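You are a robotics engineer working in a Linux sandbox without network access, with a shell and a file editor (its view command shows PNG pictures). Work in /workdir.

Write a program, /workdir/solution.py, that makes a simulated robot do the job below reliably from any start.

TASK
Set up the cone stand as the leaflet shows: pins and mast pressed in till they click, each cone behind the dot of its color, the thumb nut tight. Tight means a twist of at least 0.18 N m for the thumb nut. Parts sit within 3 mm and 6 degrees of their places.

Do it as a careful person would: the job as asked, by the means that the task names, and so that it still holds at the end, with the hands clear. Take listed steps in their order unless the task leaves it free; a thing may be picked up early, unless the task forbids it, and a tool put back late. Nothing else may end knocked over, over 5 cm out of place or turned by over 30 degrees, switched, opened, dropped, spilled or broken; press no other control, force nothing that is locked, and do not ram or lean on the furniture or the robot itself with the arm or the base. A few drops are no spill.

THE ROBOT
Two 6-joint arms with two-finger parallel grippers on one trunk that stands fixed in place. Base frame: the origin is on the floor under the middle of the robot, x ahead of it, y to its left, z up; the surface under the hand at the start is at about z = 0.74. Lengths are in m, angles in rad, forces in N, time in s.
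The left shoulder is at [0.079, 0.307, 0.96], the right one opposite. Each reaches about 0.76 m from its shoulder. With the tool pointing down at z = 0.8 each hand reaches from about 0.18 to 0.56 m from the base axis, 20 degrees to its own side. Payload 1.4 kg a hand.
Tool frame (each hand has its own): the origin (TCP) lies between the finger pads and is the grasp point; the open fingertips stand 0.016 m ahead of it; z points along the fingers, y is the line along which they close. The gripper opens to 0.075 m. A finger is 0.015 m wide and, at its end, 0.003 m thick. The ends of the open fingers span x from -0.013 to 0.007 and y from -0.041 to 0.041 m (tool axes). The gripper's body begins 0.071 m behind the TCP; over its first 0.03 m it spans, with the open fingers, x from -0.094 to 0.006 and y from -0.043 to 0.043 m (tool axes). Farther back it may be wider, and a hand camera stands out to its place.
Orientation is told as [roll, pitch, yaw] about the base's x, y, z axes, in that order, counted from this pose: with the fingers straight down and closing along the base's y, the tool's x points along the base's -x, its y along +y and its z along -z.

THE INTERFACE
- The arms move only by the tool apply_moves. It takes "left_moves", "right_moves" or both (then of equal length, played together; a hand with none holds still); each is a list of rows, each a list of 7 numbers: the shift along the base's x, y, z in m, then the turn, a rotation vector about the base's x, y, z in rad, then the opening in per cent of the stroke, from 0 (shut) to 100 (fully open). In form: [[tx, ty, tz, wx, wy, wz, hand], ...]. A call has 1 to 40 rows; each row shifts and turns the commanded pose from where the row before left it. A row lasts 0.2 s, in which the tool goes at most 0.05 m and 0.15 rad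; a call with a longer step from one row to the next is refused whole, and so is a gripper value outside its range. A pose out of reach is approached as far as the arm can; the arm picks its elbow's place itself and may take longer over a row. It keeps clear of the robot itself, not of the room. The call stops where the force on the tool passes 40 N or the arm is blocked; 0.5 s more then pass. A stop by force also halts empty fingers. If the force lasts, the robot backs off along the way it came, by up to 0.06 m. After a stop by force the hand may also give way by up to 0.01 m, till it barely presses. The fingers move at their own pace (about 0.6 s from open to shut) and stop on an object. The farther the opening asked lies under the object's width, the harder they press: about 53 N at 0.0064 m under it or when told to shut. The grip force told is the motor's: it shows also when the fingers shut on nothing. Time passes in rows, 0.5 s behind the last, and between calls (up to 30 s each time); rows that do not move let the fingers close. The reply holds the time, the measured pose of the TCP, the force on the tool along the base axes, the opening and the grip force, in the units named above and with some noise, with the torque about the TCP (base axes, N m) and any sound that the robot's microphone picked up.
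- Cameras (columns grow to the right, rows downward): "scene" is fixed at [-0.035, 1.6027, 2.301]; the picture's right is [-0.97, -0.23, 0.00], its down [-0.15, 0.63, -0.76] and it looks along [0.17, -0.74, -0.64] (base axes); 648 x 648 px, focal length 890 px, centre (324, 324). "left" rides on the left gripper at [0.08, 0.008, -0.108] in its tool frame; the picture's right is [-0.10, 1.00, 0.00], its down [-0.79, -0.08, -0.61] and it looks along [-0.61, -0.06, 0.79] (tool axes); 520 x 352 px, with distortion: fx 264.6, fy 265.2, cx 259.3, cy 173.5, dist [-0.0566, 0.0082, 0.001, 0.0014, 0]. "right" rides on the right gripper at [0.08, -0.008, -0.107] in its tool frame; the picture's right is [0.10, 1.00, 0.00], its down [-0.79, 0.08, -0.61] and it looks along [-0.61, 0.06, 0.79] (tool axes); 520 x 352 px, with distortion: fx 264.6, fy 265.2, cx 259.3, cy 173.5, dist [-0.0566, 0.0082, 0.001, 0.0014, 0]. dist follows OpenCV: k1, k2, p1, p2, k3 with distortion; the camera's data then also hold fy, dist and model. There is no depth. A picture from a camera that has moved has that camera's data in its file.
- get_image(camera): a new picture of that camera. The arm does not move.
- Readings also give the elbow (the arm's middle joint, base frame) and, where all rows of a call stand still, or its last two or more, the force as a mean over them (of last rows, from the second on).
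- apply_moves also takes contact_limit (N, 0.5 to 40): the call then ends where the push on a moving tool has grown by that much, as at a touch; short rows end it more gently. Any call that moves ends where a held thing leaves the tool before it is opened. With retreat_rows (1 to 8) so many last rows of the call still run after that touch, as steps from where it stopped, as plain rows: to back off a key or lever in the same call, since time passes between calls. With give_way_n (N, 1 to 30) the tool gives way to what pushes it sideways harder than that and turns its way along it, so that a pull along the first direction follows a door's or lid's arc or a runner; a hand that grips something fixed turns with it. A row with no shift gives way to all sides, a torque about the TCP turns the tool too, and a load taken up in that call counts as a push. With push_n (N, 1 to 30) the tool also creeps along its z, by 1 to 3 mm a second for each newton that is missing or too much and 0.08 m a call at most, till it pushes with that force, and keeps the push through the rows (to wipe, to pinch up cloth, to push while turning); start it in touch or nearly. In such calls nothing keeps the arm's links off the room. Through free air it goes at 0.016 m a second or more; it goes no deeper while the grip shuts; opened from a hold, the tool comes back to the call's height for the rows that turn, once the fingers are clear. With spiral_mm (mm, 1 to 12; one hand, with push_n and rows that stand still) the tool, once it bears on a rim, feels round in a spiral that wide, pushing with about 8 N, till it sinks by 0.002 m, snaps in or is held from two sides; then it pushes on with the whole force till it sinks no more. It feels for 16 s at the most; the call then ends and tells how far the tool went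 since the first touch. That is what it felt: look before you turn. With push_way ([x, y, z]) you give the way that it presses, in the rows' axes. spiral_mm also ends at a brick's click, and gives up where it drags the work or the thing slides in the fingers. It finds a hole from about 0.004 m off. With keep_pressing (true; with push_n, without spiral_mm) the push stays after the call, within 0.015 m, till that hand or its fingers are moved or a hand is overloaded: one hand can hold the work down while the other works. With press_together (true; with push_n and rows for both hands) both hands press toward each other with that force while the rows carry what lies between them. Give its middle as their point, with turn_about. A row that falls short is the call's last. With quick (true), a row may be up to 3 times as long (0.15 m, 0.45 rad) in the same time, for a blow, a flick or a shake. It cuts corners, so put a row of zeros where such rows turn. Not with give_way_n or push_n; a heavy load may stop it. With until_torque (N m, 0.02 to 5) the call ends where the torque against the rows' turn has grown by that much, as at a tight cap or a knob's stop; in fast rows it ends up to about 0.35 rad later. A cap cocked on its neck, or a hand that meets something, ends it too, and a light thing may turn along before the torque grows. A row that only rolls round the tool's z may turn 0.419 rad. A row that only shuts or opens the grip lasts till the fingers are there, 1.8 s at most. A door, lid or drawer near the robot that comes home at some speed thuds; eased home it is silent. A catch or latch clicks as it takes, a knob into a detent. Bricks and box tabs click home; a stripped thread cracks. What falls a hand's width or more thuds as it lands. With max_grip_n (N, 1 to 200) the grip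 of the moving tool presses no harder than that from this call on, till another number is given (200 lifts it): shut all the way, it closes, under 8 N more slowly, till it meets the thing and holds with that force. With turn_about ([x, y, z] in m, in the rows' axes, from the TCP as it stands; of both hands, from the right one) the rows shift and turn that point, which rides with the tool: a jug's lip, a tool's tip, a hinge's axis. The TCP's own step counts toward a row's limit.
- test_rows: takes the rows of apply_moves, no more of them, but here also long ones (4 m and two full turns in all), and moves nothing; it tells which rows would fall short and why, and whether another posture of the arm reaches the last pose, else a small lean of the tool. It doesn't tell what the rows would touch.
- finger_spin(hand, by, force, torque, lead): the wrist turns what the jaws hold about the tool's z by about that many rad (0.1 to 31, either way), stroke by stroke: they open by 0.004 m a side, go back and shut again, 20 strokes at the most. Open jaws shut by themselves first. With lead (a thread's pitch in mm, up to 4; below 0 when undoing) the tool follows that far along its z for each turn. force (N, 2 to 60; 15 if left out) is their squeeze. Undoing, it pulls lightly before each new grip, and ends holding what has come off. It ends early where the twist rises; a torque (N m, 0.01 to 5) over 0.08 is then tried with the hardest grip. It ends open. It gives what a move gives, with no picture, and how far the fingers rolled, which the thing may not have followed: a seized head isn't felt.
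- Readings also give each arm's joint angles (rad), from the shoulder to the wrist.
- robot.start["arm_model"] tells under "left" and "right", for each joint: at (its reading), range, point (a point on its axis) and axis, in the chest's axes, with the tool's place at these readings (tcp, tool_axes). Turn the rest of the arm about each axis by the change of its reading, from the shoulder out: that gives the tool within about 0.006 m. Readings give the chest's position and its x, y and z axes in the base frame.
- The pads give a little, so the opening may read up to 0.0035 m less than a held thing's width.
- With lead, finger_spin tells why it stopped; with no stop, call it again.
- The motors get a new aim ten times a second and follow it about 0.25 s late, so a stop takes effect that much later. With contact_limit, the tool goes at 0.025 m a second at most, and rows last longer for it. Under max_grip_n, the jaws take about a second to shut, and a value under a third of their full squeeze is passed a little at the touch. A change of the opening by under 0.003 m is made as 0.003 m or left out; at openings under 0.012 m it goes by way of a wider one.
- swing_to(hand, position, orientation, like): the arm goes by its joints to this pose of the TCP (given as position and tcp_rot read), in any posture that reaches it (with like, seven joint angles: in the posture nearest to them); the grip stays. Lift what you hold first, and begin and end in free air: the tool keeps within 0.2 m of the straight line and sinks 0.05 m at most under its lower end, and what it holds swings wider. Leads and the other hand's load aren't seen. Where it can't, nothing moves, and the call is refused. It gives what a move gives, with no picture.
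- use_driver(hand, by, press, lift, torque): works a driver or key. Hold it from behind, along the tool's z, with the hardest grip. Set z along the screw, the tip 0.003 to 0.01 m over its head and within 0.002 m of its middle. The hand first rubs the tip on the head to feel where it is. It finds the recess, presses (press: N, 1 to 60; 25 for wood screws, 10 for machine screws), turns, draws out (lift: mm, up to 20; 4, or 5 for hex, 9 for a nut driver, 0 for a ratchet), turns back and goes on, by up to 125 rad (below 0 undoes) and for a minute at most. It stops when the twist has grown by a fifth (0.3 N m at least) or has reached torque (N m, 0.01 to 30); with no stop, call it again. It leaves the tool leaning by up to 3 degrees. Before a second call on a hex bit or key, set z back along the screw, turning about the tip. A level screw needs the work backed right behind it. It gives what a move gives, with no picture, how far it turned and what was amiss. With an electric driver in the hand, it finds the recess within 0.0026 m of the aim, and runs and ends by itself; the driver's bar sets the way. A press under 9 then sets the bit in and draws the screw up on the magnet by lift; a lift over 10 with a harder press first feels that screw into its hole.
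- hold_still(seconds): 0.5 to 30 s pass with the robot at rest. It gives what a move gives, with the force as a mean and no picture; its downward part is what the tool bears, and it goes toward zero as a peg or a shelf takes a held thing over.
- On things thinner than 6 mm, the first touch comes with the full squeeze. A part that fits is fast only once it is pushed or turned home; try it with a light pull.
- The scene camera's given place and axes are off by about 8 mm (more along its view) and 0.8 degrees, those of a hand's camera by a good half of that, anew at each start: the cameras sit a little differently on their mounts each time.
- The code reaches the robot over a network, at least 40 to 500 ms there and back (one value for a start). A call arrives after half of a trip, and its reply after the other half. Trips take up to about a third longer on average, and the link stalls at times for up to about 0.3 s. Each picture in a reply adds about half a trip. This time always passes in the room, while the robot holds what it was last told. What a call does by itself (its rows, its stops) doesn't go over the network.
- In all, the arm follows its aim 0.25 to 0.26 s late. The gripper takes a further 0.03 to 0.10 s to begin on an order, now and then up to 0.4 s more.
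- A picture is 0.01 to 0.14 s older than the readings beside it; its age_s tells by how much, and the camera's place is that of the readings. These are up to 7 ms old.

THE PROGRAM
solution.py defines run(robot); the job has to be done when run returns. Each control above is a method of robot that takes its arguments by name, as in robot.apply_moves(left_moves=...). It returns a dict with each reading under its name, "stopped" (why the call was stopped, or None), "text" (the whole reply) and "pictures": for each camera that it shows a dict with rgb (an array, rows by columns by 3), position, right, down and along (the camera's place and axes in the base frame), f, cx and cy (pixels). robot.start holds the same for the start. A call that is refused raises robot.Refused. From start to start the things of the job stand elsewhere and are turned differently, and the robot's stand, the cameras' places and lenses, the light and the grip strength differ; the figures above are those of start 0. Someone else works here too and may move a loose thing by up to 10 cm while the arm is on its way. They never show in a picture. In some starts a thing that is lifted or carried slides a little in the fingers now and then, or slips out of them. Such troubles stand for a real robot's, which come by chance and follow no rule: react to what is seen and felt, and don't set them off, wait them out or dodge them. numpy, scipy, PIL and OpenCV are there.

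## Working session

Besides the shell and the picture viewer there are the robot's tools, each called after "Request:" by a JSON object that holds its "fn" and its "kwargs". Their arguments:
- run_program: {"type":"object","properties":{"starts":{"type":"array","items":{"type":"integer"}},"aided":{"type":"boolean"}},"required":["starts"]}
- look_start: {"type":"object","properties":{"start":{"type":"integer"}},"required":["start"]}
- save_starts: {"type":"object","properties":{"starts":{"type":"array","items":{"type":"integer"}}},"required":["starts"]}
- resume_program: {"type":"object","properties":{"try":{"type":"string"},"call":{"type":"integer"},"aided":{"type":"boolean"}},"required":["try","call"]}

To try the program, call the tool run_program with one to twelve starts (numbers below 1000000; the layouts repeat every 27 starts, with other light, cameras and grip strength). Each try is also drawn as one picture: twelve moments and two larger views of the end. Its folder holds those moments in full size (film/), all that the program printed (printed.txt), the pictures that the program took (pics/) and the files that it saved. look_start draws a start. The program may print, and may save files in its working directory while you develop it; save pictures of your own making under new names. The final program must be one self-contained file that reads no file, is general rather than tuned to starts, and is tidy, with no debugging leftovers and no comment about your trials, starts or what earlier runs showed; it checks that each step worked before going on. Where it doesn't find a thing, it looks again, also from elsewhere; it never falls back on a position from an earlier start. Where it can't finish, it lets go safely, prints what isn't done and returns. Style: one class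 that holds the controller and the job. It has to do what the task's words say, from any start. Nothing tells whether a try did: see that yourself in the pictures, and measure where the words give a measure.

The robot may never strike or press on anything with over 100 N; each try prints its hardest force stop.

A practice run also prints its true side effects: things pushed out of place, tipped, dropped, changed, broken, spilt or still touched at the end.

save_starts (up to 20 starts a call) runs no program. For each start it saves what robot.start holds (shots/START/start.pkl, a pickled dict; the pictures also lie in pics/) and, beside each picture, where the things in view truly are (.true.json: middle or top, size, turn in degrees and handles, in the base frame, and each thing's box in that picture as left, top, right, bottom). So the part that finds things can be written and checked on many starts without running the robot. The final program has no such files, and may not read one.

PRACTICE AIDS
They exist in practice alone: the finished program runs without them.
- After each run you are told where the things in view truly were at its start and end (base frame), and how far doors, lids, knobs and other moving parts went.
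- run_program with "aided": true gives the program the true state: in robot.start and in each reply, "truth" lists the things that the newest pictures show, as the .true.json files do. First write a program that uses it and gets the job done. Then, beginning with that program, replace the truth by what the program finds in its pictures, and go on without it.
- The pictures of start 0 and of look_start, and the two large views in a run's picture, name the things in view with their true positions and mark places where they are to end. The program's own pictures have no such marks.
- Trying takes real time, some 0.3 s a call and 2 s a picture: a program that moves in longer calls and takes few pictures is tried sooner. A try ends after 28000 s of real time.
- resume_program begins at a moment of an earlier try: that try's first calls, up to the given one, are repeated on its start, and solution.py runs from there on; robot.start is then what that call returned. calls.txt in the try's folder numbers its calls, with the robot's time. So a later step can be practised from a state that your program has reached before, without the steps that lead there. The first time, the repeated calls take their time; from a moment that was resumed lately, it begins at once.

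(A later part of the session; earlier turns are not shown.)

```bash
cd /workdir && cat src/e_see.py
```

```text
    # ---- finding the parts

    def survey(self):
        """Calibrates both arms, maps the ground and finds all parts."""
        for hand in self.hands:
            self.slide(hand, shift(z=1.01 - self.tool(hand)[2, 3]) @ self.tool(hand), 0.03)
        shots = []
        for hand in self.hands:
            self.seek_base(hand)
            shots += self.calibrate(hand, (0.36, 0.42, 0.48), 3)
            for view in HIGH_VIEWS:
                shots.append(self.high_view(hand, *view))
                self.see_base(shots[-1])
        self.study(shots)
        self.find_lost()
        self.places, self.ceiling = self.all_places(), TRAY
        for hand in self.hands[::-1]:
            self.park(self.other(hand))
            self.calibrate(hand, (0.2, 0.25), 3)

    def study(self, shots):
        for shot in shots:
            self.mark_gripper(shot)
        for part in self.lost():
            self.identify(part, shots)
        views = [(shot, self.masked(shot)) for shot in shots]
        trays, self.bare, self.tray = ground_map(ground_colours(views), self.base.frame)
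        self.levels = np.where(self.tray, TRAY, TABLE)
        self.rims = [floor(TABLE - 0.01)] + [rim for tray in trays for rim in rim_blocks(tray)]
        self.clutter = clutter_blocks(self.bare | self.tray, self.base.frame[0, 3] + 0.12)
        known = np.uint8(self.bare | self.tray | (norm(CELLS - self.base.frame[:2, 3]) < 0.16))
        self.field = cv2.erode(cv2.morphologyEx(known, cv2.MORPH_CLOSE, square(7)), square(5)) * (
            1 - cv2.dilate(tint_map(views, self.levels + 6 * MM, 'steel'), square(3)))

    def ground(self, points):
        """The height of what is under some points: the base, a tray or the table."""
        local = (points[..., :2] - self.base.frame[:2, 3]) @ self.base.frame[:2, :2]
        return np.where((abs(local) < BASE_HALF).all(-1), TABLE + BASE_TOP, on_map(self.levels, points))

    def lost(self):
        return [part for part in self.parts if part.frame is None and part.parent is None]

    def find_lost(self):
        """Looks from above for the parts whose places are not known, nearest views first."""
        if not self.lost():
            return
        near, shots = self.lost()[0].last, []

        def distance(hand, view):
            x, y, yaw, lean = view
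            ahead = 0.35 * math.tan((lean + 19) * DEG) - 0.1
            return math.hypot(x + ahead * math.cos(yaw * DEG) - near[0],
                              y + ahead * math.sin(yaw * DEG) + hand.side * near[1])

        for hand, view in sorted(itertools.product(self.hands, HIGH_VIEWS + MORE_VIEWS),
                                 key=lambda pair: distance(*pair))[:16]:
            self.park(self.other(hand))
            shots.append(self.high_view(hand, *view))
            if len(shots) % 2 == 0:
                for part in self.lost():
                    self.identify(part, shots[-6:])
                if not self.lost():
                    return
        raise RuntimeError(f'the {self.lost()[0].kind} is not found')

    def identify(self, part, shots):
        """Searches some shots for a lost part: on the whole table and, once it was handled, in the seats for it."""
        views, places, best, last = [(shot, self.masked(shot)) for shot in shots], [], (0.5, None, None), part.last
        if part.moves:
            places = [place for place in self.free_places(part.kind) if place.colour == part.colour] + self.rack_places(part)
        for place in places + [new_place(part.kind, None, frame) for frame in self.likely_frames(part, views)]:
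            sure = best[0] > 0.75 and not lies(best[2])
            if not sure and (place.parent is None or place.parent.frame is not None):
                part.parent, part.frame = place.parent, place_frame(place)
                fit = self.fit_resting(part, shots, 0.012 if place.parent is None else 0.002)
                if fit is not None and (share := fit.share - 0.15 * (place.parent is not None)) > best[0]:
                    best = share, place, fit.frame
        part.parent, part.frame, part.last = None, None, last
        _, place, frame = best
        if place is not None and place.parent is None:
            self.put(part, frame)
        elif place is not None:
            self.lodge(part, place, place.free)
            part.place = None if place.parent is self.rack else place

    def likely_frames(self, part, views):
        """Where the views suggest that a part stands or, once the job has begun, has fallen over."""
        searches = [(SECTIONS[part.kind], 1, np.eye(4))] if part.kind in SECTIONS else []
        if part.kind in FALLEN and self.places and (part.colour or len(views) > 4):
            searches.append((FALLEN_SECTIONS[part.kind], 1 if part.colour else self.field, FALLEN[part.kind]))
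        return [frame @ posture for (tint, *section), allowed, posture in searches
                for frame in likely_places(views, self.ground(CELLS), allowed, part.colour or tint, section)]

    def rack_places(self, part):
        """The rack's empty seats for a part."""
        taken = [place_of(other.seat) for other in self.parts if other.kind == part.kind and other.parent is self.rack]
        return [new_place(part.kind, self.rack, seat, SUNK[part.kind, 'rack'], 0, 8, 1, 1.0)
                for seat in RACK_SEATS.get(part.kind, ())
                if self.rack.frame is not None and all(norm(place_of(seat) - other) > 0.02 for other in taken)]

    def fit_resting(self, part, shots, reach):
        """Fits a part that is not held in its three best shots; None if none shows enough of it."""
        outline = outline_of(part)
        views = [(shot, self.masked(shot, part)) for shot in shots]
        sights = [sight_of(*view, outline, part.frame) for view in views]
        views = [views[k] for k in np.argsort(sights)[-3:] if sights[k] > max(12, 0.3 * max(sights))]
        if not views:
            return None
        tilt = 0.15 if part.parent is None and part.kind in ('holder', 'bar', 'nut') else 0.015
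        middle = shift(z=SHAPES[part.kind][-1][-1] * MM / 2)
        starts = [part.frame @ middle @ pose(rotation=turn((0, roll, 0))) @ inverse(middle)
                  for roll in ((0, -0.4, 0.4) if part.kind == 'bar' and part.parent is None else (0,))]
        offsets = grid(max(0.7 * MM, reach / 10), reach, reach, 0)
        doubt = spread(*np.minimum((0.005, 0.005, 0.003), 0.7 * reach), tilt, tilt, 0.06 if part.parent is None else 0.002)
        if part.fallen:    # either way round; one end may rest on something, which only several shots can tell
            centre = pose(carry(part.frame @ inverse(FALLEN[part.kind]), UP * FALLEN_SECTIONS[part.kind][1] * MM))
            starts.append(centre @ spin(math.pi) @ inverse(centre) @ part.frame)
            lever = transport(inverse(part.frame) @ centre)
            doubt = lever @ (doubt + spread(0, 0, 0.005, 0.1, 0.1, 0) * (len(views) > 1)) @ lever.T
        return max((fuse([match(view, outline, start, offsets, doubt) for view in views]) for start in starts),
                   key=lambda fit: fit.share)

    def relocate(self, part, shot, reach):
        """Refits a part near where it was, and tells whether it is there; None if it is hidden.

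        A slim part shows its distance badly, so what it stands in is fitted first.
        """
        if part.parent is self.rack and part.kind in RACK_SEATS:
            stand = self.block if part is self.mast else self.rack
            fit = self.fit_resting(stand, [shot], reach)
            self.note(fit.share if fit else 0)
            if fit is not None and fit.share > 0.5:
                self.put(self.rack, fit.frame @ inverse(stand.frame) @ self.rack.frame)
                reach = 0.0015
        fit = self.fit_resting(part, [shot], reach)
        if fit is None:
            return None
        if fit.share > 0.45 and not part.place:
            self.put(part, fit.frame)
        return bool(fit.share > 0.45)

    def check_surroundings(self, shot):
        """Raises if a loose part that should show in a shot has been moved."""
        moved = []
        for part in self.parts:
            if part.kind not in SECTIONS or part.frame is None or part.parent or part.hand:
                continue
            if not 0.03 < carry(inverse(shot.camera), place_of(part.frame))[2] < 0.35:
                continue
            _, pixels, normals, _ = trace(shot, part.frame, outline_of(part))
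            pixels = pixels - 5 * normals
            seen = in_view(shot, pixels, self.masked(shot, part))
            if seen.sum() > 25 and seen.mean() > 0.4:
                tinted = sample(tint_mask(shot, part.colour or SECTIONS[part.kind][0]), pixels)[seen].mean()
                if tinted < 0.35 and self.relocate(part, shot, 0.012) is False:
                    moved.append(part)
        for part in moved:
            self.forget(part)
        if moved:
            raise RuntimeError(f'the {moved[0].kind} has been moved')

    # ---- measuring a held part

    def landmarks(self, shot, subject, lever):
        """Sights of the base and of the other parts fixed to it; lever(frame) gives their levers."""
        sights = [sighting(shot, self.masked(shot), base_outline, self.base.frame, lever(self.base.frame))]
        done = [part for part in self.parts if part.done]
        for part in [self.socket] + done:
            covered = any(other.kind == 'cone' and norm(other.frame[:2, 3] - part.frame[:2, 3]) < 0.01 for other in done)
            if part.kind in ('socket', 'pin', 'mast', 'bar') and part is not subject and not covered:
                sights.append(sighting(shot, self.masked(shot, part), outline_of(part), part.frame, lever(part.frame)))
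        return [sight for sight in sights if sight_of(shot, sight.hidden, sight.outline, sight.frame) > 1]

    def fit_against_stand(self, part, frame, doubt, shots, outline):
        """Fits a part along with the stand in some shots, whose cameras are each a little off.

        The unknowns are six-vectors: the part's move, then each shot's tool's error.  A held part
        shares the error of the last shot, which is its own hand's.
        """
        count, tools = len(shots), [self.tool(shot.hand, shot.q) for shot in shots]

        def lever(index, at, by):
            return np.kron(np.eye(count + 1)[index], transport(inverse(at) @ by))

        own = lever(0, frame, frame)
        whole = own + lever(count, frame, tools[-1]) if part.hand else own
        sights, marks = [], []
        for k, (shot, tool) in enumerate(zip(shots, tools), 1):
            hidden = shot.hidden if shot.hand is part.hand else self.masked(shot, part)
            sights.append(sighting(shot, hidden, outline, frame, whole - lever(k, frame, tool)))
            marks += self.landmarks(shot, part, lambda at: -lever(k, at, tool))
        step, after = adjust(sights + marks, block_diag(doubt, *[TOOL_DOUBT] * count))
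        return Record(frame=frame @ nudge(whole @ step), step=step[:6], doubt=after[:6, :6], marks=marks,
                      shares=[sight.share for sight in sights if sight.count > 12] or [0.0])

    def fit_held(self, part, shots, outline):
        """Fits a held part where it was held, and also seeks it as having slid or turned in the fingers."""
        tool, lever, slim = self.tool(part.hand), transport(inverse(part.hold)), part.kind in RACK_SEATS
        roll, pitch = (0.01, 0.03) if slim else (0.04, 0.05)
        loose = lever @ spread(0.002, 0.001, 0.003, roll, pitch, roll) @ lever.T
        start = tool @ part.hold
        fit = self.fit_against_stand(part, start, loose if part.doubt is None else part.doubt + 0.1 * loose, shots, outline)
        if slim or min(fit.shares) < 0.8:
            holds = [part.hold] + [hold for hold in part.holds if norm(gap(hold, part.hold)[3:]) > 6 * DEG]
            frames = [tool @ pose(rotation=turn((0, angle * DEG, 0))) @ hold for hold in holds for angle in range(-24, 25, 2)]
            axis = fit.frame[:3, 2]
            offsets = np.array([aside * np.cross(tool[:3, 1], axis) + along * axis for aside in range(-6, 7)
                                for along in np.arange(-45 if slim else -18, 18.1, 1.5)]) * MM
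            views = [(shot, shot.hidden if shot.hand is part.hand else self.masked(shot, part)) for shot in shots]
            slid = best_shift(views, frames, outline, offsets)
            wide = self.fit_against_stand(part, slid, loose, shots, outline)
            self.note('   wide', np.round(fit.shares, 2).tolist(), np.round(wide.shares, 2).tolist(), gap(fit.frame, wide.frame) * ((1000,) * 3 + (57,) * 3))
            margin = 0.04 if slim and gap(fit.frame, wide.frame)[2] < -8 * MM else 0.1
            if np.mean(wide.shares) > np.mean(fit.shares) + margin:
                fit, start = wide, slid
        if max(fit.shares) > 0.6:
            part.hold = inverse(tool) @ start @ nudge(fit.step)
            part.doubt = 2 * fit.doubt if len(shots) > 1 else part.doubt
        return fit

    def measure(self, part, place=None, lookouts=(), most=1):
        """Measures a held part against its place, with its own camera and from the nearest lookouts."""
        hand, witness, shots, sunk = part.hand, self.other(part.hand), [], -1
        for lookout in sorted(lookouts, key=lambda tool: norm(gap(self.tool(witness), tool)))[:most]:
            if norm(gap(self.tool(witness), lookout)[:3]) > 0.02:
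                self.travel(witness, lookout)
            shots.append(self.look(witness))
        self.check_hold(hand)
        shots.append(self.look(hand))
        if place is not None and place.parent is not None:
            for shot in shots:
                self.see_base(shot)
            for shot in shots:
                self.mark_gripper(shot)
            if part.kind in RACK_SEATS:
                sunk = place.entry - self.height(part, place)
        part.frame = self.tool(hand) @ part.grip
        fit = self.fit_held(part, shots, outline_of(part, sunk))
        count, hits = sum(mark.count for mark in fit.marks), sum(mark.hits for mark in fit.marks)
        self.note('measure', part.kind, np.round(fit.shares, 2).tolist(), f'marks {hits}/{count}', 'grip', gap(part.frame, fit.frame) * ((1000,) * 3 + (57,) * 3))
        if place is not None and place.parent is not None and count > 60 and hits < 0.4 * count:
            raise RuntimeError('the stand does not show where it was')
        if max(fit.shares) < 0.4:
            raise RuntimeError(f'the {part.kind} does not show in the fingers')
        part.frame, part.grip = fit.frame, inverse(self.tool(hand)) @ fit.frame

    def lookouts(self, part, place, seated):
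        """Poses for the other hand from which its camera sees a held part, its place and the base; and their worth."""
        if not place.lookouts:
            return [], math.inf
        hand, witness = part.hand, self.other(part.hand)
        meeting = carry(place_frame(place), UP * place.entry)
        target = meeting - UP * min(0.08, 0.45 * max(0.0, meeting[2] - TABLE - 0.09))
        hover = self.joints_for(hand, shift(z=place.entry + 3 * MM) @ seated)
        arm = [hover] + [q for tool in (shift(z=place.entry + 0.035) @ seated, seated, seated @ shift(z=-0.05))
                         if (q := self.joints(hand, tool)) is not None]
        blocks = self.part_blocks([self.base, self.socket, place.parent, self.mast])
        balls, options = self.balls(hand, hover, load=part is self.bar), []
        for tool in self.view_poses(witness, target, (0.19, 0.23, 0.27, 0.32, 0.38), (5, 17, 28, 38, 46),
                                    range(-90, 91, 10), arm):
            eye = place_of(tool @ witness.mount)
            ray = np.c_[np.linspace(target, eye, 36)[2:29], np.zeros(27)]
            if min(clearance(ray, blocks), apart(ray, balls)) > 0.004:
                way, shot = unit(eye - meeting), self.foresee(witness, tool, hover)
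                base, held = (in_view(shot, trace(shot, *subject)[1]) for subject in (
                    (self.base.frame, base_outline), (self.tool(hand, hover) @ part.grip, OUTLINES[part.kind])))
                shown = 0.2 * (base.mean() + held.mean()) + 0.4 * min(1.0, held.sum() / 25)
                options.append(Record(tool=tool, way=way, cost=norm(eye - meeting) + 0.3 * way[2] - shown))
        own = [carry(self.tool(hand, hover), place_of(hand.mount)) - meeting] * (place.lookouts == 1)

        def worth(chosen):
            ways = [math.atan2(way[1], way[0]) for way in own + [option.way for option in chosen]]
            crossing = abs(math.sin(ways[0] - ways[1])) if len(ways) == 2 else 0.0
            return min(0.8, crossing) - sum(option.cost for option in chosen)

        while True:
            best = max(itertools.combinations(options, min(place.lookouts, len(options))), key=worth)
            barred = [option.way for option in best
                      if self.route(witness, witness.q, self.joints(witness, option.tool)) is None]
            if not barred:
                return [option.tool for option in best], worth(best)
            options = [option for option in options if norm(option.way - barred[0]) > 0.1]
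```

```bash
cd /workdir && cat src/f_plan.py
```

```text
    # ---- planning a grasp

    def grasp_pose(self, part, way):
        """The tool's pose for taking a part.

        A way gives the hand's azimuth in the part's frame, its lean, its roll, the share of the part's
        tilt that it follows, and how far past the part's middle it grips.
        """
        spec, tipped = GRIPS[part.kind], np.cross(UP, part.frame[:3, 2])
        level = turn(-unit(tipped) * tilt_of(part.frame) * (1 - way.follow * (tilt_of(part.frame) > 5 * DEG)))
        frame = pose(carry(part.frame @ spin(way.azimuth), (way.past, 0, spec.height)), level @ part.frame[:3, :3])
        tool = (frame @ spin(way.azimuth) @ pose(rotation=turn((way.roll, 0, 0)))
                @ hand_pose((0, 0, 0), 0, way.lean) @ shift(z=-spec.ahead))
        tips = balls_at(tool, hand_balls(spec.wide)[:FINGER_BALLS])
        up, low = frame[:3, 2], TABLE + 2 * MM
        if part.fallen:
            up, low = UP, min(self.ground(place_of(frame)), frame[2, 3] - FALLEN_SECTIONS[part.kind][1] * MM)
        return pose(up * max(0.0, low - (tips[:, 2] - tips[:, 3]).min())) @ tool

    def ease(self, hand, tools, opening, others, own, least=None):
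        """Up to 1: how much room the joints and the hand have at all of some poses; 0 if too little.

        Only the gripper's body has to keep clear of the blocks called own.
        """
        poses, least = [], least or self.least
        for tool in tools:
            poses.append(self.joints(hand, tool))
            if joint_room(poses[-1]) < 0.25 * least:
                return 0.0
        worst = 1.0
        for q in poses:
            balls = self.balls(hand, q, opening, False)
            worst = min(worst, joint_room(q) / 0.2, clearance(balls, others) / 0.015,
                        clearance(balls[FINGER_BALLS:], own) / 0.015)
            if balls[0, 0] < 0.33:    # the robot keeps off its own body by its readings
                worst = min(worst, clearance(balls_at(forward(hand.side, q)[0], hand_balls(opening)), TRUNK) / 0.015 - 0.33)
            if worst < least:
                return 0.0
        return worst * (1 - 0.04 * abs(poses[0][5]) - 0.1 * abs(poses[0][4] - math.pi / 2))

    def surroundings(self, part, place=None):
        """The blocks of other things, and those of a part and of what it sits in or goes into."""
        parent = part.parent if place is None else place.parent
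        spot = (part.frame if place is None else place_frame(place))[:2, 3]
        near = [p for p in self.parts if p is part or p.frame is not None and parent is not None and (
            p is self.base is parent or p.kind != 'rack' and norm(p.frame[:2, 3] - spot) < 0.01)]
        if place is None and parent is None and self.ground(carry(part.frame, UP * GRIPS[part.kind].height)) > RIM:
            near.append(self.base)
        own = [piece for p in near if p is not part or place is None for piece in blocks_of(p)]
        return np.array(self.blocks(near)), np.array([floor(TRAY - 0.004)] + self.rims + own)

    def taking(self, hand, part, way, others, own, least=None):
        """The ease of a grasp; it is less near a tray's rim, out of the camera's sight, or like one that failed."""
        spec, tool = GRIPS[part.kind], self.grasp_pose(part, way)
        tools = [tool, shift(z=spec.lift) @ tool, tool @ shift(z=-0.045), tool @ shift(z=-0.09)]
        raised = (tool[2, 3] - carry(part.frame, UP * spec.height)[2]) * part.fallen
        ease = 0.0 if raised > 0.011 else self.ease(hand, tools, spec.wide, others, own, least) * (1 - 10 * raised)
        if ease == 0:
            return ease
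        if tool[2, 3] < RIM + 0.04:
            tips = np.vstack([balls_at(tool, hand_balls(width)[:FINGER_BALLS]) for width in (spec.wide, spec.width)])
            ease *= np.clip(0.6 + clearance(tips, self.rims) / 0.01, 0.25, 1)
        for start, loss in ((tools[2], 0.8), (tools[3], 0.4)) if tool[0, 3] < 0.3 else ():
            if clearance(np.linspace([*place_of(start @ hand.mount), 0], [*place_of(tool), 0], 16), TRUNK) < 0.003:
                ease *= loss
        misses = [gap(failed, tool) for other, failed in self.failures if other is hand]
        return ease * 0.3 ** sum(norm(miss[:3]) < 0.02 and norm(miss[3:]) < 12 * DEG for miss in misses)

    def styles(self, part, fetching):
        """Each hand's name with each lean and offset that it may hold a part with."""
        grips = [(lean, 0) for lean in GRIPS[part.kind].leans] + FETCHING.get(part.kind, []) * fetching
        if part.fallen:
            grips = [(lean, 0) for lean in RIGHTING + LEVEL * fetching]
        return [(hand.name, *grip) for hand in self.hands for grip in grips]

    def takings(self, part, fetching=False):
        """For each style: the ease of the best way to take a part, and that way."""
        spec, blocks, found = GRIPS[part.kind], self.surroundings(part), {}
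        fits = [(1, 0)] + [(0.5, 0), (0, 0)] * (tilt_of(part.frame) > 5 * DEG and not part.fallen)
        fits += [(1, roll) for roll in (-9, 9, -17, 17) + (-24, 24) * fetching if part.parent is None]
        for name, lean, past in self.styles(part, fetching):
            hand, best = self.hands[name == 'right'], (0.0, None)
            for follow, roll in fits:
                worth = 1 - (abs(roll) + (1 - follow) * tilt_of(part.frame) / DEG) / 30
                for azimuth in spec.azimuths if worth > best[0] else ():
                    way = Record(azimuth=azimuth * DEG, lean=lean * DEG, follow=follow, roll=roll * DEG, past=past * MM)
                    best = max(best, (worth * self.taking(hand, part, way, *blocks), way), key=lambda pair: pair[0])
            found[name, lean, past] = best
        return found

    def settings(self, hand, part, grip, place):
        """The ease of setting a part down at a place, for each turn about the place's z."""
        spec, blocks, eases = GRIPS[part.kind], self.surroundings(part, place), {}
        for angle in spec.turns:
            tool = place_frame(place) @ spin(angle * DEG) @ inverse(grip)
            tools = [tool, shift(z=place.entry + HOVER) @ tool, tool @ shift(z=-0.05)]
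            askew = lies(place.seat) and abs(tool[2, 1]) > 0.15
            eases[angle] = 0.0 if askew else self.ease(hand, tools, spec.width + 0.014, *blocks)
        return eases

    @staticmethod
    def widest_stroke(eases):
        """The longest run of turns (degrees, lowest and highest) that are all easy."""
        runs = [list(run) for easy, run in itertools.groupby(range(-360, 360, 15), lambda a: eases[a % 360] > 0.35)
                if easy]
        longest = max(runs, key=len, default=[0])
        return longest[0], longest[-1]

    def leaving(self, part, place):
        """A function that tells, for a style, the ease of the best way to set a part down at a place."""
        return functools.lru_cache(None)(lambda name, *grip: max(
            self.settings(self.hands[name == 'right'], part, plain_grip(part, *grip), place).values()))

    def softness(self, hand, tool, point):
        """How far the command has to lead for each newton that a point is pressed down with."""
        q = self.joints_for(hand, tool)
        pressing = q + lead_for(hand.side, q, point, -UP)
        return norm(place_of(forward(hand.side, pressing)[0]) - place_of(forward(hand.side, q)[0]))

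    def firm_plan(self, part):
        """The grasp of a part in its place that presses it best, or turns it farthest at a stroke."""
        plans = []
        for (name, lean, _), (ease, way) in self.takings(part).items():
            hand = self.hands[name == 'right']
            if ease > 0 and part is self.nut:
                low, high = self.widest_stroke(self.settings(hand, part, plain_grip(part, lean), part.place))
                middle = Record(azimuth=(low + high) / 2 * DEG, lean=lean * DEG, follow=1, roll=0, past=0)
                way = middle if self.taking(hand, part, middle, *self.surroundings(part)) else way
                ease = min(ease, 0.5) * min(high - low, 165) / 165 * (1 - 0.012 * lean)
            elif ease > 0:
                ease = min(ease, 0.5) * MM / self.softness(hand, self.grasp_pose(part, way), place_of(part.frame))
            plans.append(Record(part=part, hand=hand, way=way, ease=ease))
        best = max(plans, key=lambda plan: plan.ease)
        if best.ease == 0:
            raise RuntimeError(f'there is no way to fasten the {part.kind}')
        return best

    def pair_up(self, part, place, takings, leaving):
        """The best plan that takes a part to a place; its ease is 0 if there is none."""
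        def ease(style):
            _, lean, past = style
            worth = max(0.4, 1 - 0.012 * abs(lean - GRIPS[part.kind].leans[0])) * (0.85 - 0.003 * abs(past) if past else 1)
            return takings[style][0] and min(takings[style][0], leaving(*style)) * worth

        style = max(takings, key=ease)
        return Record(part=part, place=place, hand=self.hands[style[0] == 'right'], way=takings[style][1], ease=ease(style))

    def next_plan(self, parts, places):
        """Shares places out among parts and chooses what to do first: far places before near ones."""
        takings = [self.takings(part) for part in parts]
        leavings = [self.leaving(parts[0], place) for place in places]
        table = [[self.pair_up(part, place, taking, leaving) for place, leaving in zip(places, leavings)]
                 for part, taking in zip(parts, takings)]
        choices = [[row[k] for row, k in zip(table, order)] for order in itertools.permutations(range(len(places)))]
        plans = max((plans for plans in choices if all(p.part.colour == p.place.colour for p in plans)),
                    key=lambda plans: sum(math.log(plan.ease + 0.01) for plan in plans))
        return max(plans, key=lambda plan: (
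            min(plan.ease, 0.4), round(norm(place_of(place_frame(plan.place)) - shoulder(plan.hand.side)), 2),
            plan.ease))

    def spare_places(self, part, keep_out=()):
        """Places on the ground where a part can be set down: standing or, if it has fallen over, lying."""
        seats = [] if part.kind in RACK_SEATS else self.free_seats(part, np.eye(4), keep_out)[:20]
        for yaw in (0, 90, 180, 270) if part.fallen else ():
            seats += self.free_seats(part, spin(yaw * DEG) @ FALLEN[part.kind], keep_out)[:5]
        return [new_place(part.kind, None, seat) for seat in seats]

    def free_seats(self, part, posture, keep_out):
        """Poses on free, level ground for a part in a posture, the best first."""
        half = abs(carry(posture, HULLS[part.kind]))[:, :2].max(0)
        reach = np.int32(np.minimum(half + 0.008, 0.75 * half + 0.015) / CELL) * 2 + 1
        blocks, spots = np.array(self.clutter + self.part_blocks([part]) + list(keep_out)), []
        for ground, height in ((self.bare, TABLE), (self.tray, TRAY)):
            level = cv2.erode(np.uint8(ground), np.ones(reach, np.uint8))[::3, ::3] > 0
            for x, y in CELLS[::3, ::3][level]:
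                away = math.hypot(x - 0.06, abs(y) - 0.3)
                if 0.24 < away < 0.55:
                    room = clearance(balls_at(shift(x, y, height) @ posture, BALLS[part.kind]), blocks)
                    if room > 0.012:
                        spots.append((abs(away - 0.36) + 0.25 * abs(y) + 0.2 * norm(part.frame[:2, 3] - (x, y))
                                      - 4 * min(room, 0.045), x, y, height))
        chosen = []
        for _, *spot in sorted(spots):
            if all(math.dist(spot, other) > 0.045 for other in chosen):
                chosen.append(spot)
        return [shift(*spot) @ posture for spot in chosen]

    def spare_place(self, part):
        """Where a held part can be put down for now; as a last resort, just where it was taken."""
        places = self.rack_places(part) + self.spare_places(part) + [new_place(part.kind, None, part.origin @ part.grip)]
        for self.least, place in itertools.product((ROOMY, BARELY), places):
            if max(self.settings(part.hand, part, part.grip, place).values()) > 0:
                return place
        raise RuntimeError(f'there is no place to put the {part.kind} down')

    def spare_plan(self, part, places, keep_out=()):
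        """A plan that sets a part down on the ground, from where it can reach one of its places; or None."""
        takings = {style: taking for style, taking in self.takings(part, True).items() if taking[0] > 0}
        onward = [self.leaving(part, place) for place in places]
        origin, best = part.frame, None
        for place in self.spare_places(part, keep_out) if takings else ():
            plan = self.pair_up(part, place, takings, self.leaving(part, place))
            if plan.ease > (best.ease if best else 0) and places:
                part.frame = place.seat
                again = self.takings(part)
                plan.ease = min(plan.ease, max(self.pair_up(part, None, again, leaving).ease for leaving in onward))
                part.frame = origin
            if best is None or plan.ease > best.ease:
                best = plan
            if best.ease > 0.55:
                break
        return best if best and best.ease > 0 else None

    def clearing_plan(self, part):
        """A plan that takes away what keeps the hands from a part, or None.  The mast waits in its socket."""
        near = [other for other in self.parts if other is not part and other.kind in ORDER[1:] and not other.place
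                and other.moves < 3 and norm(other.frame[:2, 3] - part.frame[:2, 3]) < 0.25]
        for other in sorted(near, key=lambda other: norm(other.frame[:2, 3] - part.frame[:2, 3])):
            frame, other.frame = other.frame, None
            helps = any(ease for ease, _ in self.takings(part, True).values())
            other.frame = frame
            if helps:
                plan = (self.next_plan([other], self.free_places('mast')) if other is self.mast
                        else self.spare_plan(other, [], [block(part.frame, 0, 0, 0.14, TABLE, TABLE + 0.1)]))
                if plan and plan.ease > 0:
                    return plan
        return None

    def best_move(self, parts, places):
        """The plan for the next of some parts, or for a move that makes it easier."""
        plan = self.next_plan(parts, places)
        if plan.ease < 0.35 and plan.part.moves < 2 or plan.ease == 0 and plan.part.moves < 6:
            spare = self.spare_plan(plan.part, [place for place in places if place.colour == plan.part.colour])
            if spare and spare.ease > 1.4 * plan.ease:
                return spare
        return plan if plan.ease > 0 else self.clearing_plan(plan.part) or plan
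```

```bash
cd /workdir && sed -n 1,270p src/g_job.py
```

```text
    # ---- taking a part

    def grasp(self, plan):
        """Closes the fingers on a part, which they follow by sight on their way in; returns its grip."""
        part, hand, spec = plan.part, plan.hand, GRIPS[plan.part.kind]
        self.failures.append((hand, self.grasp_pose(part, plan.way)))
        self.park(self.other(hand))
        self.open_to(hand, spec.wide)
        self.travel(hand, self.grasp_pose(part, plan.way) @ shift(z=-0.09))
        seen = False
        for back in (0.04, 0.0):
            seen |= self.sight(plan, 0.012)
            if not seen and back == 0:
                raise RuntimeError(f'the {part.kind} does not show ahead of the fingers')
            self.slide(hand, self.grasp_pose(part, plan.way) @ shift(z=-back))
        self.sight(plan, 0.005)
        for _ in range(2):
            goal = self.grasp_pose(part, plan.way)
            if norm(place_of(goal) - place_of(self.tool(hand))) > 2 * MM:
                self.follow(hand, [self.joints_for(hand, goal)] * 2)
        grip = inverse(self.tool(hand)) @ part.frame
        miss = carry(grip, UP * spec.height) - carry(inverse(goal) @ part.frame, UP * spec.height)
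        if abs(miss[1]) > (spec.wide - spec.width) / 2 - MM or norm(miss) > 0.012:
            raise RuntimeError(f'the fingers did not get round the {part.kind}')
        self.shut(hand, spec.force)
        if not 0.7 * spec.width < hand.opening < spec.width + 0.007:
            raise RuntimeError(f'the fingers did not close on the {part.kind}')
        self.failures.pop()
        return grip

    def hold(self, plan):
        part, hand = plan.part, plan.hand
        grip = self.grasp(plan)
        part.grip = part.hold = between_pads(part, grip)
        part.holds = [part.hold, shift(y=-carry(grip, UP * GRIPS[part.kind].height)[1]) @ grip]
        part.hand, hand.load, part.doubt, part.origin = hand, part, None, self.tool(hand)

    def take(self, plan):
        """Lifts a part clear of where it stands, and measures how it lies in the fingers."""
        part, hand, lift = plan.part, plan.hand, GRIPS[plan.part.kind].lift
        if plan.ease == 0:
            raise RuntimeError(f'there is no way to take the {part.kind}')
        self.hold(plan)
        part.moves += 1
        start, low, self.clicked = self.tool(hand), part.frame[2, 3], False
        sunk = SUNK[part.kind, 'rack'] * MM if part.parent is self.rack else 0.0
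        if sunk and not self.draw_out(part, start, sunk - 5 * MM):
            self.put_back(part, start, 'sticks in the rack')
        part.parent = None
        self.slide(hand, shift(z=lift) @ start, 0.007)
        self.measure(part)
        risen = part.frame[2, 3] - low
        if sunk and risen < sunk - 4 * MM:
            self.put_back(part, shift(z=-risen) @ self.tool(hand), 'has slid in the fingers')
        if risen < lift - 7 * MM:
            self.slide(hand, shift(z=lift - risen) @ self.tool(hand), 0.007)

    def put_back(self, part, tool, why):
        part.parent = self.rack
        self.bear(part.hand, tool, place_of(part.grip), [0 * UP] * 3)
        self.release(part)
        raise RuntimeError(f'the {part.kind} {why}')

    def draw_out(self, part, start, rise):
        """Draws a part up in short steps, so that the rack stays down if it sticks; tells whether it came."""
        hand, stalls, point = part.hand, 0, place_of(part.grip)
        while stalls < 5:
            before = self.tool(hand)[2, 3] - start[2, 3]
            if before > rise:
                return True
            self.bear(hand, shift(z=before + 0.009) @ start, point, [0.3 * stalls * UP] * (5 if stalls else 2), 0.8 * stalls)
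            stalls += self.tool(hand)[2, 3] - start[2, 3] < before + 0.003
            self.note('    draw', stalls, (place_of(self.tool(hand)) - place_of(start)) * 1000, turn_of(self.tool(hand) @ inverse(start)) / DEG)
        return False

    def sight(self, plan, reach):
        """Makes sure by a picture that the part has not moved and the grasp has room; tells whether the part shows."""
        part, shot, before = plan.part, self.look(plan.hand), plan.part.frame
        loose = part.parent in (None, self.rack)
        base = None if loose else self.see_base(shot)
        self.check_surroundings(shot)
        there = base is not None or self.relocate(part, shot, reach)
        if base is not None:
            part.frame = base @ inverse(self.base.frame) @ part.frame
        if there is False and (loose or reach > 0.01):
            if loose:
                self.forget(part)
            raise RuntimeError(f'the {part.kind} is not where it was')
        if before[:3, 2] @ part.frame[:3, 2] < 0:
            raise RuntimeError(f'the {part.kind} lies the other way round')
        if self.taking(plan.hand, part, plan.way, *self.surroundings(part), BARELY) == 0:
            raise RuntimeError(f'there is no room to take the {part.kind} that way')
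        return bool(there)

    # ---- setting a part down

    def deliver(self, part, place):
        """Carries a held part to its place, fits it there and lets go."""
        hand = part.hand
        self.park(self.other(hand))
        angle = self.best_turn(part, place)
        hovers = [self.seated(part, place, angle, place.entry + rise) for rise in (0.035, 0.022, HOVER)]
        self.travel(hand, next((tool for tool in hovers if joint_room(self.joints(hand, tool)) > 0.04), hovers[-1]))
        self.insert(part, place, angle)
        self.finish(part, place, firm=False)

    def best_turn(self, part, place):
        """The angle at which a held part goes to its place with the most room and in the best view."""
        eases, turns = self.settings(part.hand, part, part.grip, place), []
        low, high = self.widest_stroke(eases) if part is self.nut else (0, 0)
        if high > low:
            return (low + high) / 2 * DEG
        for angle in sorted(eases, key=eases.get, reverse=True):
            if eases[angle] > 0.75 * max(eases.values()) and all(abs(wrap(angle - other, 360)) > 40 for other in turns):
                turns.append(angle)
        if len(turns) < 2 or not place.lookouts:
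            return max(eases, key=eases.get) * DEG
        return DEG * max(turns[:3], key=lambda angle: eases[angle] + self.lookouts(
            part, place, self.seated(part, place, angle * DEG))[1])

    def refit(self, part):
        """Takes a firm hold of a part that is in its place but not yet home, and brings it home."""
        place = part.place
        if part.refits >= 4:
            raise RuntimeError(f'the {part.kind} does not go home')
        self.hold(self.firm_plan(part))
        part.refits += 1
        if part is self.nut:    # should it need another hold, that is to be a different one
            self.failures.append((part.hand, self.tool(part.hand)))
        if not place.free:
            self.insert(part, place, min(np.multiply(GRIPS[part.kind].turns, DEG),
                                         key=lambda angle: abs(wrap(angle - self.angle(part, place)))))
        self.finish(part, place, firm=True)

    @staticmethod
    def seated(part, place, angle, height=0.0, peck=(0, 0, 0)):
        """The tool's pose with a held part turned by an angle, at a height above its seat."""
        return shift(*peck[:2], height) @ place_frame(place) @ spin(angle + peck[2]) @ inverse(part.grip)

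    def height(self, part, place):
        """How far a held part is above its seat."""
        return (self.tool(part.hand) @ part.grip)[2, 3] - place_frame(place)[2, 3]

    def angle(self, part, place):
        """How far a held part is turned against its seat."""
        return heading(inverse(place_frame(place)) @ self.tool(part.hand) @ part.grip)

    def astray(self, part, place):
        """Whether a held part is too far to the side to be in its place."""
        return norm((self.tool(part.hand) @ part.grip)[:2, 3] - place_frame(place)[:2, 3]) > 2 * MM + 2 * place.slack

    def insert(self, part, place, angle):
        """Lines a held part up with its place and lowers it, again and again till it is in."""
        part.place = part.parent = None
        lookouts, _ = self.lookouts(part, place, self.seated(part, place, angle))
        self.measure(part, place, lookouts)
        for attempt, peck in enumerate(PECKS):
            if attempt % 3 == 0 or self.astray(part, place):
                self.line_up(part, place, angle, peck, lookouts)
            elif self.height(part, place) > place.entry - 4 * MM:
                self.hover(part, place, angle, peck)
            self.work_down(part, place, self.seated(part, place, angle, 0.0, peck))
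            if place.parent is None:
                return
            self.measure(part, place, lookouts)
            if self.clicked or self.height(part, place) < place.deep and not self.astray(part, place):
                part.place = None if place.parent is self.rack else place
                return
        raise RuntimeError(f'the {part.kind} does not go in')

    def misfit(self, part, place, angle, peck):
        """How far a held part is from hovering just above where it will touch; up to 1 is near enough."""
        miss = gap(self.seated(part, place, angle, place.entry + 3 * MM, peck) @ part.grip, self.tool(part.hand) @ part.grip)
        return max(norm(miss[:2]) / place.slack, abs(miss[2]) / (3 * MM), norm(miss[3:]) / (1.5 * DEG))

    def hover(self, part, place, angle, peck):
        """Brings a held part, by the readings, to just above where it will touch."""
        hand, wanted = part.hand, self.seated(part, place, angle, place.entry + 3 * MM, peck)
        if norm(gap(wanted, self.tool(hand))[:2]) > 0.03 and self.height(part, place) > place.entry:
            self.travel(hand, shift(z=HOVER) @ wanted)
        for again in range(4):
            self.stroke(hand, wanted)
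            self.note('    stroke', gap(wanted @ part.grip, self.tool(hand) @ part.grip) * ((1000,) * 3 + (57,) * 3), 'sag', hand.sag * 1000, 'lag', hand.lag * 1000)
            if self.misfit(part, place, angle, peck) < 1 + again / 4:
                return

    def line_up(self, part, place, angle, peck, lookouts):
        """Brings a held part, by sight, to just above where it will touch."""
        for attempt in range(4):
            self.hover(part, place, angle, peck)
            self.measure(part, place, lookouts, 2)
            if self.misfit(part, place, angle, peck) < 1.8 + attempt / 3:
                return

    def work_down(self, part, place, goal):
        """Lowers a part as far as it goes, shaking or scrubbing it where it sticks."""
        stalls = 0
        for _ in range(20):
            before = self.height(part, place)
            inside = before < place.entry - 0.005
            aim = max(before - (0.025 if inside and place.slack > 0.8 * MM else 0.008), place.free - 3 * MM)
            if inside and stalls % 2:
                self.scrub(part, shift(z=aim) @ goal, 0.7 * (stalls - 1))
            else:
                self.press(part, shift(z=aim) @ goal, [1.5 * stalls] * (6 if stalls else 3), 0.8 * stalls)
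            now = self.height(part, place)
            stalls = 0 if now < (before + aim) / 2 - MM else stalls + 1
            if now < place.free + 0.5 * MM or stalls > (1 if now > place.entry - 3 * MM else 3) or (
                    stalls and self.astray(part, place)):
                return

    def press(self, part, goal, forces, wiggle=0.0, quick=False):
        """Pushes a held part down, with one force a row."""
        return self.bear(part.hand, goal, place_of(part.grip), [-UP * force for force in forces], wiggle, quick)

    def scrub(self, part, goal, force):
        """Presses a held part lightly down while the hand twists it to and fro and bears round its sides."""
        hand, frame, path, pushes = part.hand, goal @ part.grip, [], []
        for k in range(1, 17):
            side = 1.3 * math.sin(math.pi * k / 16) * np.array([math.cos(1.2 * k), math.sin(1.2 * k), 0])
            path.append(self.joints_for(hand, frame @ spin(4.5 * DEG * math.sin(math.pi * k / 4)) @ inverse(part.grip)))
            pushes.append(lead_for(hand.side, path[-1], place_of(frame), side - UP * force))
        self.follow(hand, path, pushes)

    def finish(self, part, place, firm):
        """Fastens a part that is in, lets go and checks it.  Only a firm hold is strained to its limit."""
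        hand = part.hand
        if part.place is not None and part.kind == self.unfitted()[0].kind:
            part.done = not place.free or (self.screw_down if part is self.nut else self.press_home)(part, place, firm)
        self.release(part, place)
        self.confirm(part, hand)

    def press_home(self, part, place, firm):
        """Presses harder and harder, and tells whether the part has clicked home."""
        goal = self.seated(part, place, self.angle(part, place))
        most = (0.26 if firm else 0.19) / self.softness(part.hand, goal, place_of(place_frame(place)))
        for peak in (15, 21, 27, 32, 37, 42):
            if peak > most or self.clicked:
                break
            if self.press(part, goal, peak * PULSE, quick=peak > 25) == OUT_OF_REACH:
                self.failures.append((part.hand, goal))
                break
        if firm and not self.clicked:
            self.measure(part, place, self.lookouts(part, place, goal)[0])
            return part.refits > 2 and self.height(part, place) < 1.5 * MM
        return self.clicked

    def screw_down(self, nut, place, firm):
        """Turns the nut clockwise, stroke by stroke, till it stands fast from the start of a stroke."""
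        hand, spec, force, resisted = nut.hand, GRIPS['nut'], GRIPS['nut'].force, False
        low, high = np.multiply(self.widest_stroke(self.settings(hand, nut, nut.grip, place)), DEG)
        if high - low < (10 if firm else 85) * DEG:
            return False
        middle, marks = (low + high) / 2, np.linspace(high - 15 * DEG, low, math.ceil((high - low) / (40 * DEG) + 0.6))
        at = middle + wrap(self.angle(nut, place) - middle)
        height = nut.seat[2, 3] - place.seat[2, 3] if firm else place.free
        nut.grip = pose(UP * spec.ahead, nut.grip[:3, :3]) @ shift(z=-spec.height)

        def astray():
            return norm(gap(self.seated(nut, place, at, max(height, NUT_CLEAR)), self.tool(hand))[:3])

        def swing(end, push=None):
            """Turns the hand about the stud, clear of the bar; returns the twist that it reads at the end."""
            nonlocal at
            if hand.adrift or astray() > 0.01:
                raise RuntimeError('the hand has strayed from the nut')
            tools = [self.seated(nut, place, angle, max(height, NUT_CLEAR))
                     for angle in np.linspace(at, end, int(abs(end - at) / 0.135) + 2)]
            path, stud = [self.joints_for(hand, tool) for tool in tools[1:] + tools[-1:]], place_of(place_frame(place))
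```

```bash
cd /workdir && sed -n 271,520p src/g_job.py
```

```text
            self.follow(hand, path, None if push is None else [lead_for(hand.side, q, stud, -UP * push) for q in path])
            lag = turn_of(self.tool(hand) @ inverse(tools[-1]))[2]
            self.note(f'    swing {at/DEG:.0f}->{end/DEG:.0f} h {height*1000:.1f} Tz {hand.torque[2]:.2f} lag {lag:.3f} open {hand.opening*1000:.1f} F {force:.0f}', (place_of(self.tool(hand)) - place_of(tools[-1])) * 1000)
            at = end
            return (hand.torque[2] + lag * JOINT_STIFFNESS[5]) / 2

        def go_back():
            self.open_to(hand, spec.width + 0.013)
            for _ in range(3):
                swing(high)
                if astray() < 2.5 * MM:
                    break

        self.park(self.other(hand))
        self.lodge(nut, place, height)
        go_back()
        idle = {mark: swing(mark, 0.0) for mark in marks}
        for stroke in range(int(10 * 2 * math.pi / (high - low)) + 10):
            go_back()
            self.shut(hand, force)
            for mark in marks if height < 1.3 * PITCH or resisted or stroke == 0 else marks[-1:]:
                fall = PITCH * (at - mark) / (2 * math.pi)
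                twist = swing(mark, 3.0 if height > place.free - PITCH else 0.0) - idle[mark]
                if twist > STIFF:
                    break
                height = max(0.0, height - fall)
                self.lodge(nut, place, height)
            if resisted and twist > TIGHT and mark == marks[0]:
                return True
            resisted = twist > STIFF
            if height < PITCH or resisted:    # the grip is made as hard as the twist needs, and no harder
                force = max(36, min(60, force * (1.2 if (resisted or height == 0) and twist < 1.2 * TIGHT else 1)))
        return False

    def release(self, part, place=None):
        """Lets go of a part at a place, or where it sits, and backs off."""
        hand, place = part.hand, place or part.place or new_place(part.kind, part.parent, part.seat)
        rest = self.height(part, place) if part.parent is None else part.seat[2, 3] - place.seat[2, 3]
        self.open_to(hand, max(hand.opening, GRIPS[part.kind].width) + 0.014)
        part.hand = hand.load = None
        self.lodge(part, place, np.clip(rest, 0, place.free) * (not part.done))
        self.slide(hand, self.tool(hand) @ shift(z=-0.05))

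    def confirm(self, part, hand):
        """Checks by sight that a part has stayed where it was put."""
        shots = [self.look(hand)]
        if part.place is None:
            if not self.relocate(part, shots[0], 0.008):
                self.forget(part)
            return
        shots.append(self.look(self.other(hand)))
        for shot in shots:
            self.see_base(shot)
        for shot in shots:
            self.mark_gripper(shot)
        fit = self.fit_against_stand(part, part.frame, spread(MM, MM, 3 * MM, 0.02, 0.02, 0.04), shots, outline_of(part))
        self.note('confirm', part.kind, np.round(fit.shares, 2).tolist(), fit.step * ((1000,) * 3 + (57,) * 3))
        if max(fit.shares) < 0.35 and not self.relocate(part, shots[0], 0.008):
            self.forget(part)
            raise RuntimeError(f'the {part.kind} has not stayed in its place')
        unsure = fit.step[2] > 2.2 * MM or part is self.nut and max(fit.shares) < 0.5
        if part.done and part.kind not in RACK_SEATS and unsure and part.refits < 2 + (part is self.nut):
            part.done = False
            self.lodge(part, part.place, max(0.0, fit.step[2]))

    # ---- bringing the base within reach

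    def base_goal(self):
        """Where the base can be pulled to, between the trays and on the table; None if it may stay."""
        start = self.base.frame
        rim = frame_lines(0 * UP, *BASE_HALF, (16, 8))[:, :3]
        trays = cv2.dilate(np.uint8(self.tray), square(7))
        near = 0.395 - 0.7 * max(0.0, -0.06 - start[1, 3])    # the left arm has to reach its socket
        for pull in np.arange(start[0, 3] - near, 0.039, -0.005):
            for side in (0.0, 0.007, -0.007, 0.014, -0.014, 0.021, -0.021):
                goal = shift(-pull, side) @ start
                swept = np.vstack([carry(shift(-pull * share, side * share) @ start, rim) for share in (0.4, 0.7, 1)])
                front = carry(goal, line((-0.048, -0.13, 0), (-0.048, 0.13, 0), 20)[:, :3])
                if not on_map(trays, swept).any() and on_map(self.bare, front).mean() > 0.8:
                    return goal
        return None

    def bring_base_near(self):
        """Pulls the base toward the robot if the arms could not reach over its mast."""
        while self.pulls < 4 and (goal := self.base_goal()) is not None:
            swept = [block(frame, *BASE_HALF, 0.0, TABLE, TABLE + 0.1)
                     for frame in (goal, shift(*(place_of(goal) + place_of(self.base.frame)) / 2) @ spin(heading(goal)))]
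            loose = [part for part in self.parts if part.kind in ('holder', 'cone', 'bar', 'nut') and not part.place
                     and clearance(balls_at(part.frame, BALLS[part.kind]), swept) < 0.008]
            if loose:
                plan = self.spare_plan(loose[0], [], swept)
                if plan is None:
                    self.pulls += 4
                    return
                self.take(plan)
                self.deliver(plan.part, plan.place)
                self.find_lost()
            else:
                self.pull_base(goal)

    def pull_base(self, goal):
        handles = [self.socket] * (not self.mast.place) + [part for part in self.parts if part.done and part.kind in ('pin', 'mast')]
        move, plans = goal @ inverse(self.base.frame), []
        for handle in handles:
            for (name, *_), (ease, way) in self.takings(handle).items():
                hand = self.hands[name == 'right']
                if ease > 0 and joint_room(self.joints(hand, move @ self.grasp_pose(handle, way))) > 0.05:
                    plans.append(Record(part=handle, hand=hand, way=way, ease=ease - 3 * abs(handle.seat[1, 3])))
        if not plans:
            self.pulls += 4
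            return
        plan = max(plans, key=lambda plan: plan.ease)
        hand, before = plan.hand, self.base.frame
        self.grasp(plan)
        self.pulls += 1
        if norm(gap(before, self.base.frame)[:2]) < 0.01:
            start = self.tool(hand)
            self.drag(hand, move @ start)
            self.state[-3:-1] += (place_of(self.tool(hand)) - place_of(start))[:2]
            self.put(self.base, on_table(*self.state[-3:]))
        self.open_to(hand, GRIPS[plan.part.kind].wide)
        self.slide(hand, self.tool(hand) @ shift(z=-0.06))
        self.seek_base(hand)

    def drag(self, hand, goal):
        """Takes the tool to a pose level with it, by tugs as hard as what it holds needs."""
        force, way = 10.0, unit((place_of(goal) - place_of(self.tool(hand))) * (1, 1, 0))
        for _ in range(16):
            rest = (place_of(goal) - place_of(self.tool(hand))) @ way
            if rest < 0.008 or force > 30:
                return
            step = min(rest, 0.024)
            self.bear(hand, pose((step - rest) * way) @ goal, 0 * UP, np.outer(PULSE, force * way))
            moved = rest - (place_of(goal) - place_of(self.tool(hand))) @ way
            self.note(f'    drag {force:.0f} rest {rest*1000:.1f} moved {moved*1000:.1f}', gap(goal, self.tool(hand)) * ((1000,) * 3 + (57,) * 3), hand.force)
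            force += max(0.0, 4 * (0.8 - moved / step))

    # ---- the job

    def all_places(self):
        places = [new_place('mast', self.base, pose(SOCKET - UP * 0.024), 24, 5, 15, 2, 0.6),
                  new_place('bar', self.mast, shift(z=0.162), 28, 0, 2.8, 2, 0.6),
                  new_place('nut', self.bar, shift(z=0.016), 12, 6.5, 9.2, 1, 0.6)]
        for hole, colour in zip(HOLES, self.colours):
            places += [new_place('pin', self.base, pose(hole - UP * 0.012), 12, 4, 8, 1, 0.6),
                       new_place('holder', self.base, pose(hole), 70, 0, 3, 1, 1.0),
                       new_place('cone', self.base, pose(hole + UP * 0.0035), 66, 0, 3, 1, 1.5, colour)]
        return places

    def free_places(self, kind):
        return [place for place in self.places
                if place.kind == kind and all(part.place is not place for part in self.parts)]

    def unfitted(self):
        """The parts that are not yet home, in the leaflet's order."""
        return [part for kind in ORDER for part in self.parts if part.kind == kind and not part.done]

    def fit_next(self):
        """Fits one more part, or moves one to where it can be taken better."""
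        self.find_lost()
        kind, self.least = self.unfitted()[0].kind, ROOMY
        parts, places = [part for part in self.unfitted() if part.kind == kind], self.free_places(kind)
        held = next((hand.load for hand in self.hands if hand.load), None)
        if held is None:
            self.bring_base_near()
            for part in parts:
                if part.place:
                    self.refit(part)
                    return
            plan = self.best_move(parts, places)
            if plan.ease == 0:
                self.least = BARELY
                plan = self.best_move(parts, places)
            self.take(plan)
            held, places = plan.part, [plan.place]
        elif held is self.mast:
            places = self.free_places('mast')
        options = [(max(self.settings(held.hand, held, held.grip, place).values()), place) for place in places
                   if place.kind == held.kind and (place.parent is None or place.colour == held.colour)]
        ease, place = max(options, key=lambda option: option[0], default=(0, None))
        self.deliver(held, place if ease > 0 else self.spare_place(held))

    def check_hold(self, hand):
        """Raises if the hand's load has left the fingers."""
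        part = hand.load
        if part is not None and hand.order == 0 and hand.opening < 0.6 * GRIPS[part.kind].width:
            if part.place or part.parent:
                self.release(part)
            else:
                part.frame, part.hand, hand.load = self.tool(hand) @ part.grip, None, None
                self.forget(part)
            raise RuntimeError(f'the {part.kind} has left the fingers')

    def recover(self):
        """Frees both hands from whatever they touch, and looks for the base."""
        for hand in sorted(self.hands, key=lambda hand: hand.load is not None):
            self.stay(hand, 2)
            self.check_hold(hand)
            if hand.load and (hand.load.place or hand.load.parent):
                self.release(hand.load)
            tool, room_at = self.tool(hand), self.gauge(hand)
            if hand.load is not None:
                ways = [shift(z=rise) @ tool for rise in (0.08, 0.05, 0.03)]
            else:
                self.open_to(hand, max(hand.opening + 0.012, 0.02))
                ways = [tool @ shift(z=-back) for back in (0.06, 0.03)]
            ways = [way for way in ways if joint_room(q := self.joints(hand, way)) > 0.02 and room_at(q) > room_at(hand.q)]
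            if ways and room_at(hand.q) < 0.02:
                self.slide(hand, ways[0], 0.007)
            if hand.load is None:
                self.park(hand)
        self.seek_base(min(self.hands, key=lambda hand: hand.load is not None))

    def persist(self, step):
        """Does a step; if it fails, recovers and does it again."""
        for attempt in range(ATTEMPTS):
            try:
                if attempt:
                    self.recover()
                return step()
            except Exception as trouble:
                print(f'Trouble: {trouble}.')
        raise RuntimeError('a step keeps failing')

    def let_go(self):
        """Sets down what is held and takes both hands clear."""
        for hand in self.hands:
            if hand.load is not None:
                self.deliver(hand.load, self.spare_place(hand.load))
        for hand in self.hands:
            self.park(hand)

    def run(self):
        try:
            self.survey()
            for _ in range(40):
                if self.unfitted():
                    self.persist(self.fit_next)
        except RuntimeError as trouble:
            print(f'Giving up: {trouble}.')
        try:
            self.persist(self.let_go)
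        except RuntimeError:
            print('The hands could not be cleared.')
        missing = [part.kind for part in self.unfitted()]
        print('Not fitted: ' + ', '.join(missing) if missing else 'The cone stand is set up.')


def run(robot):
    ConeStand(robot).run()
```

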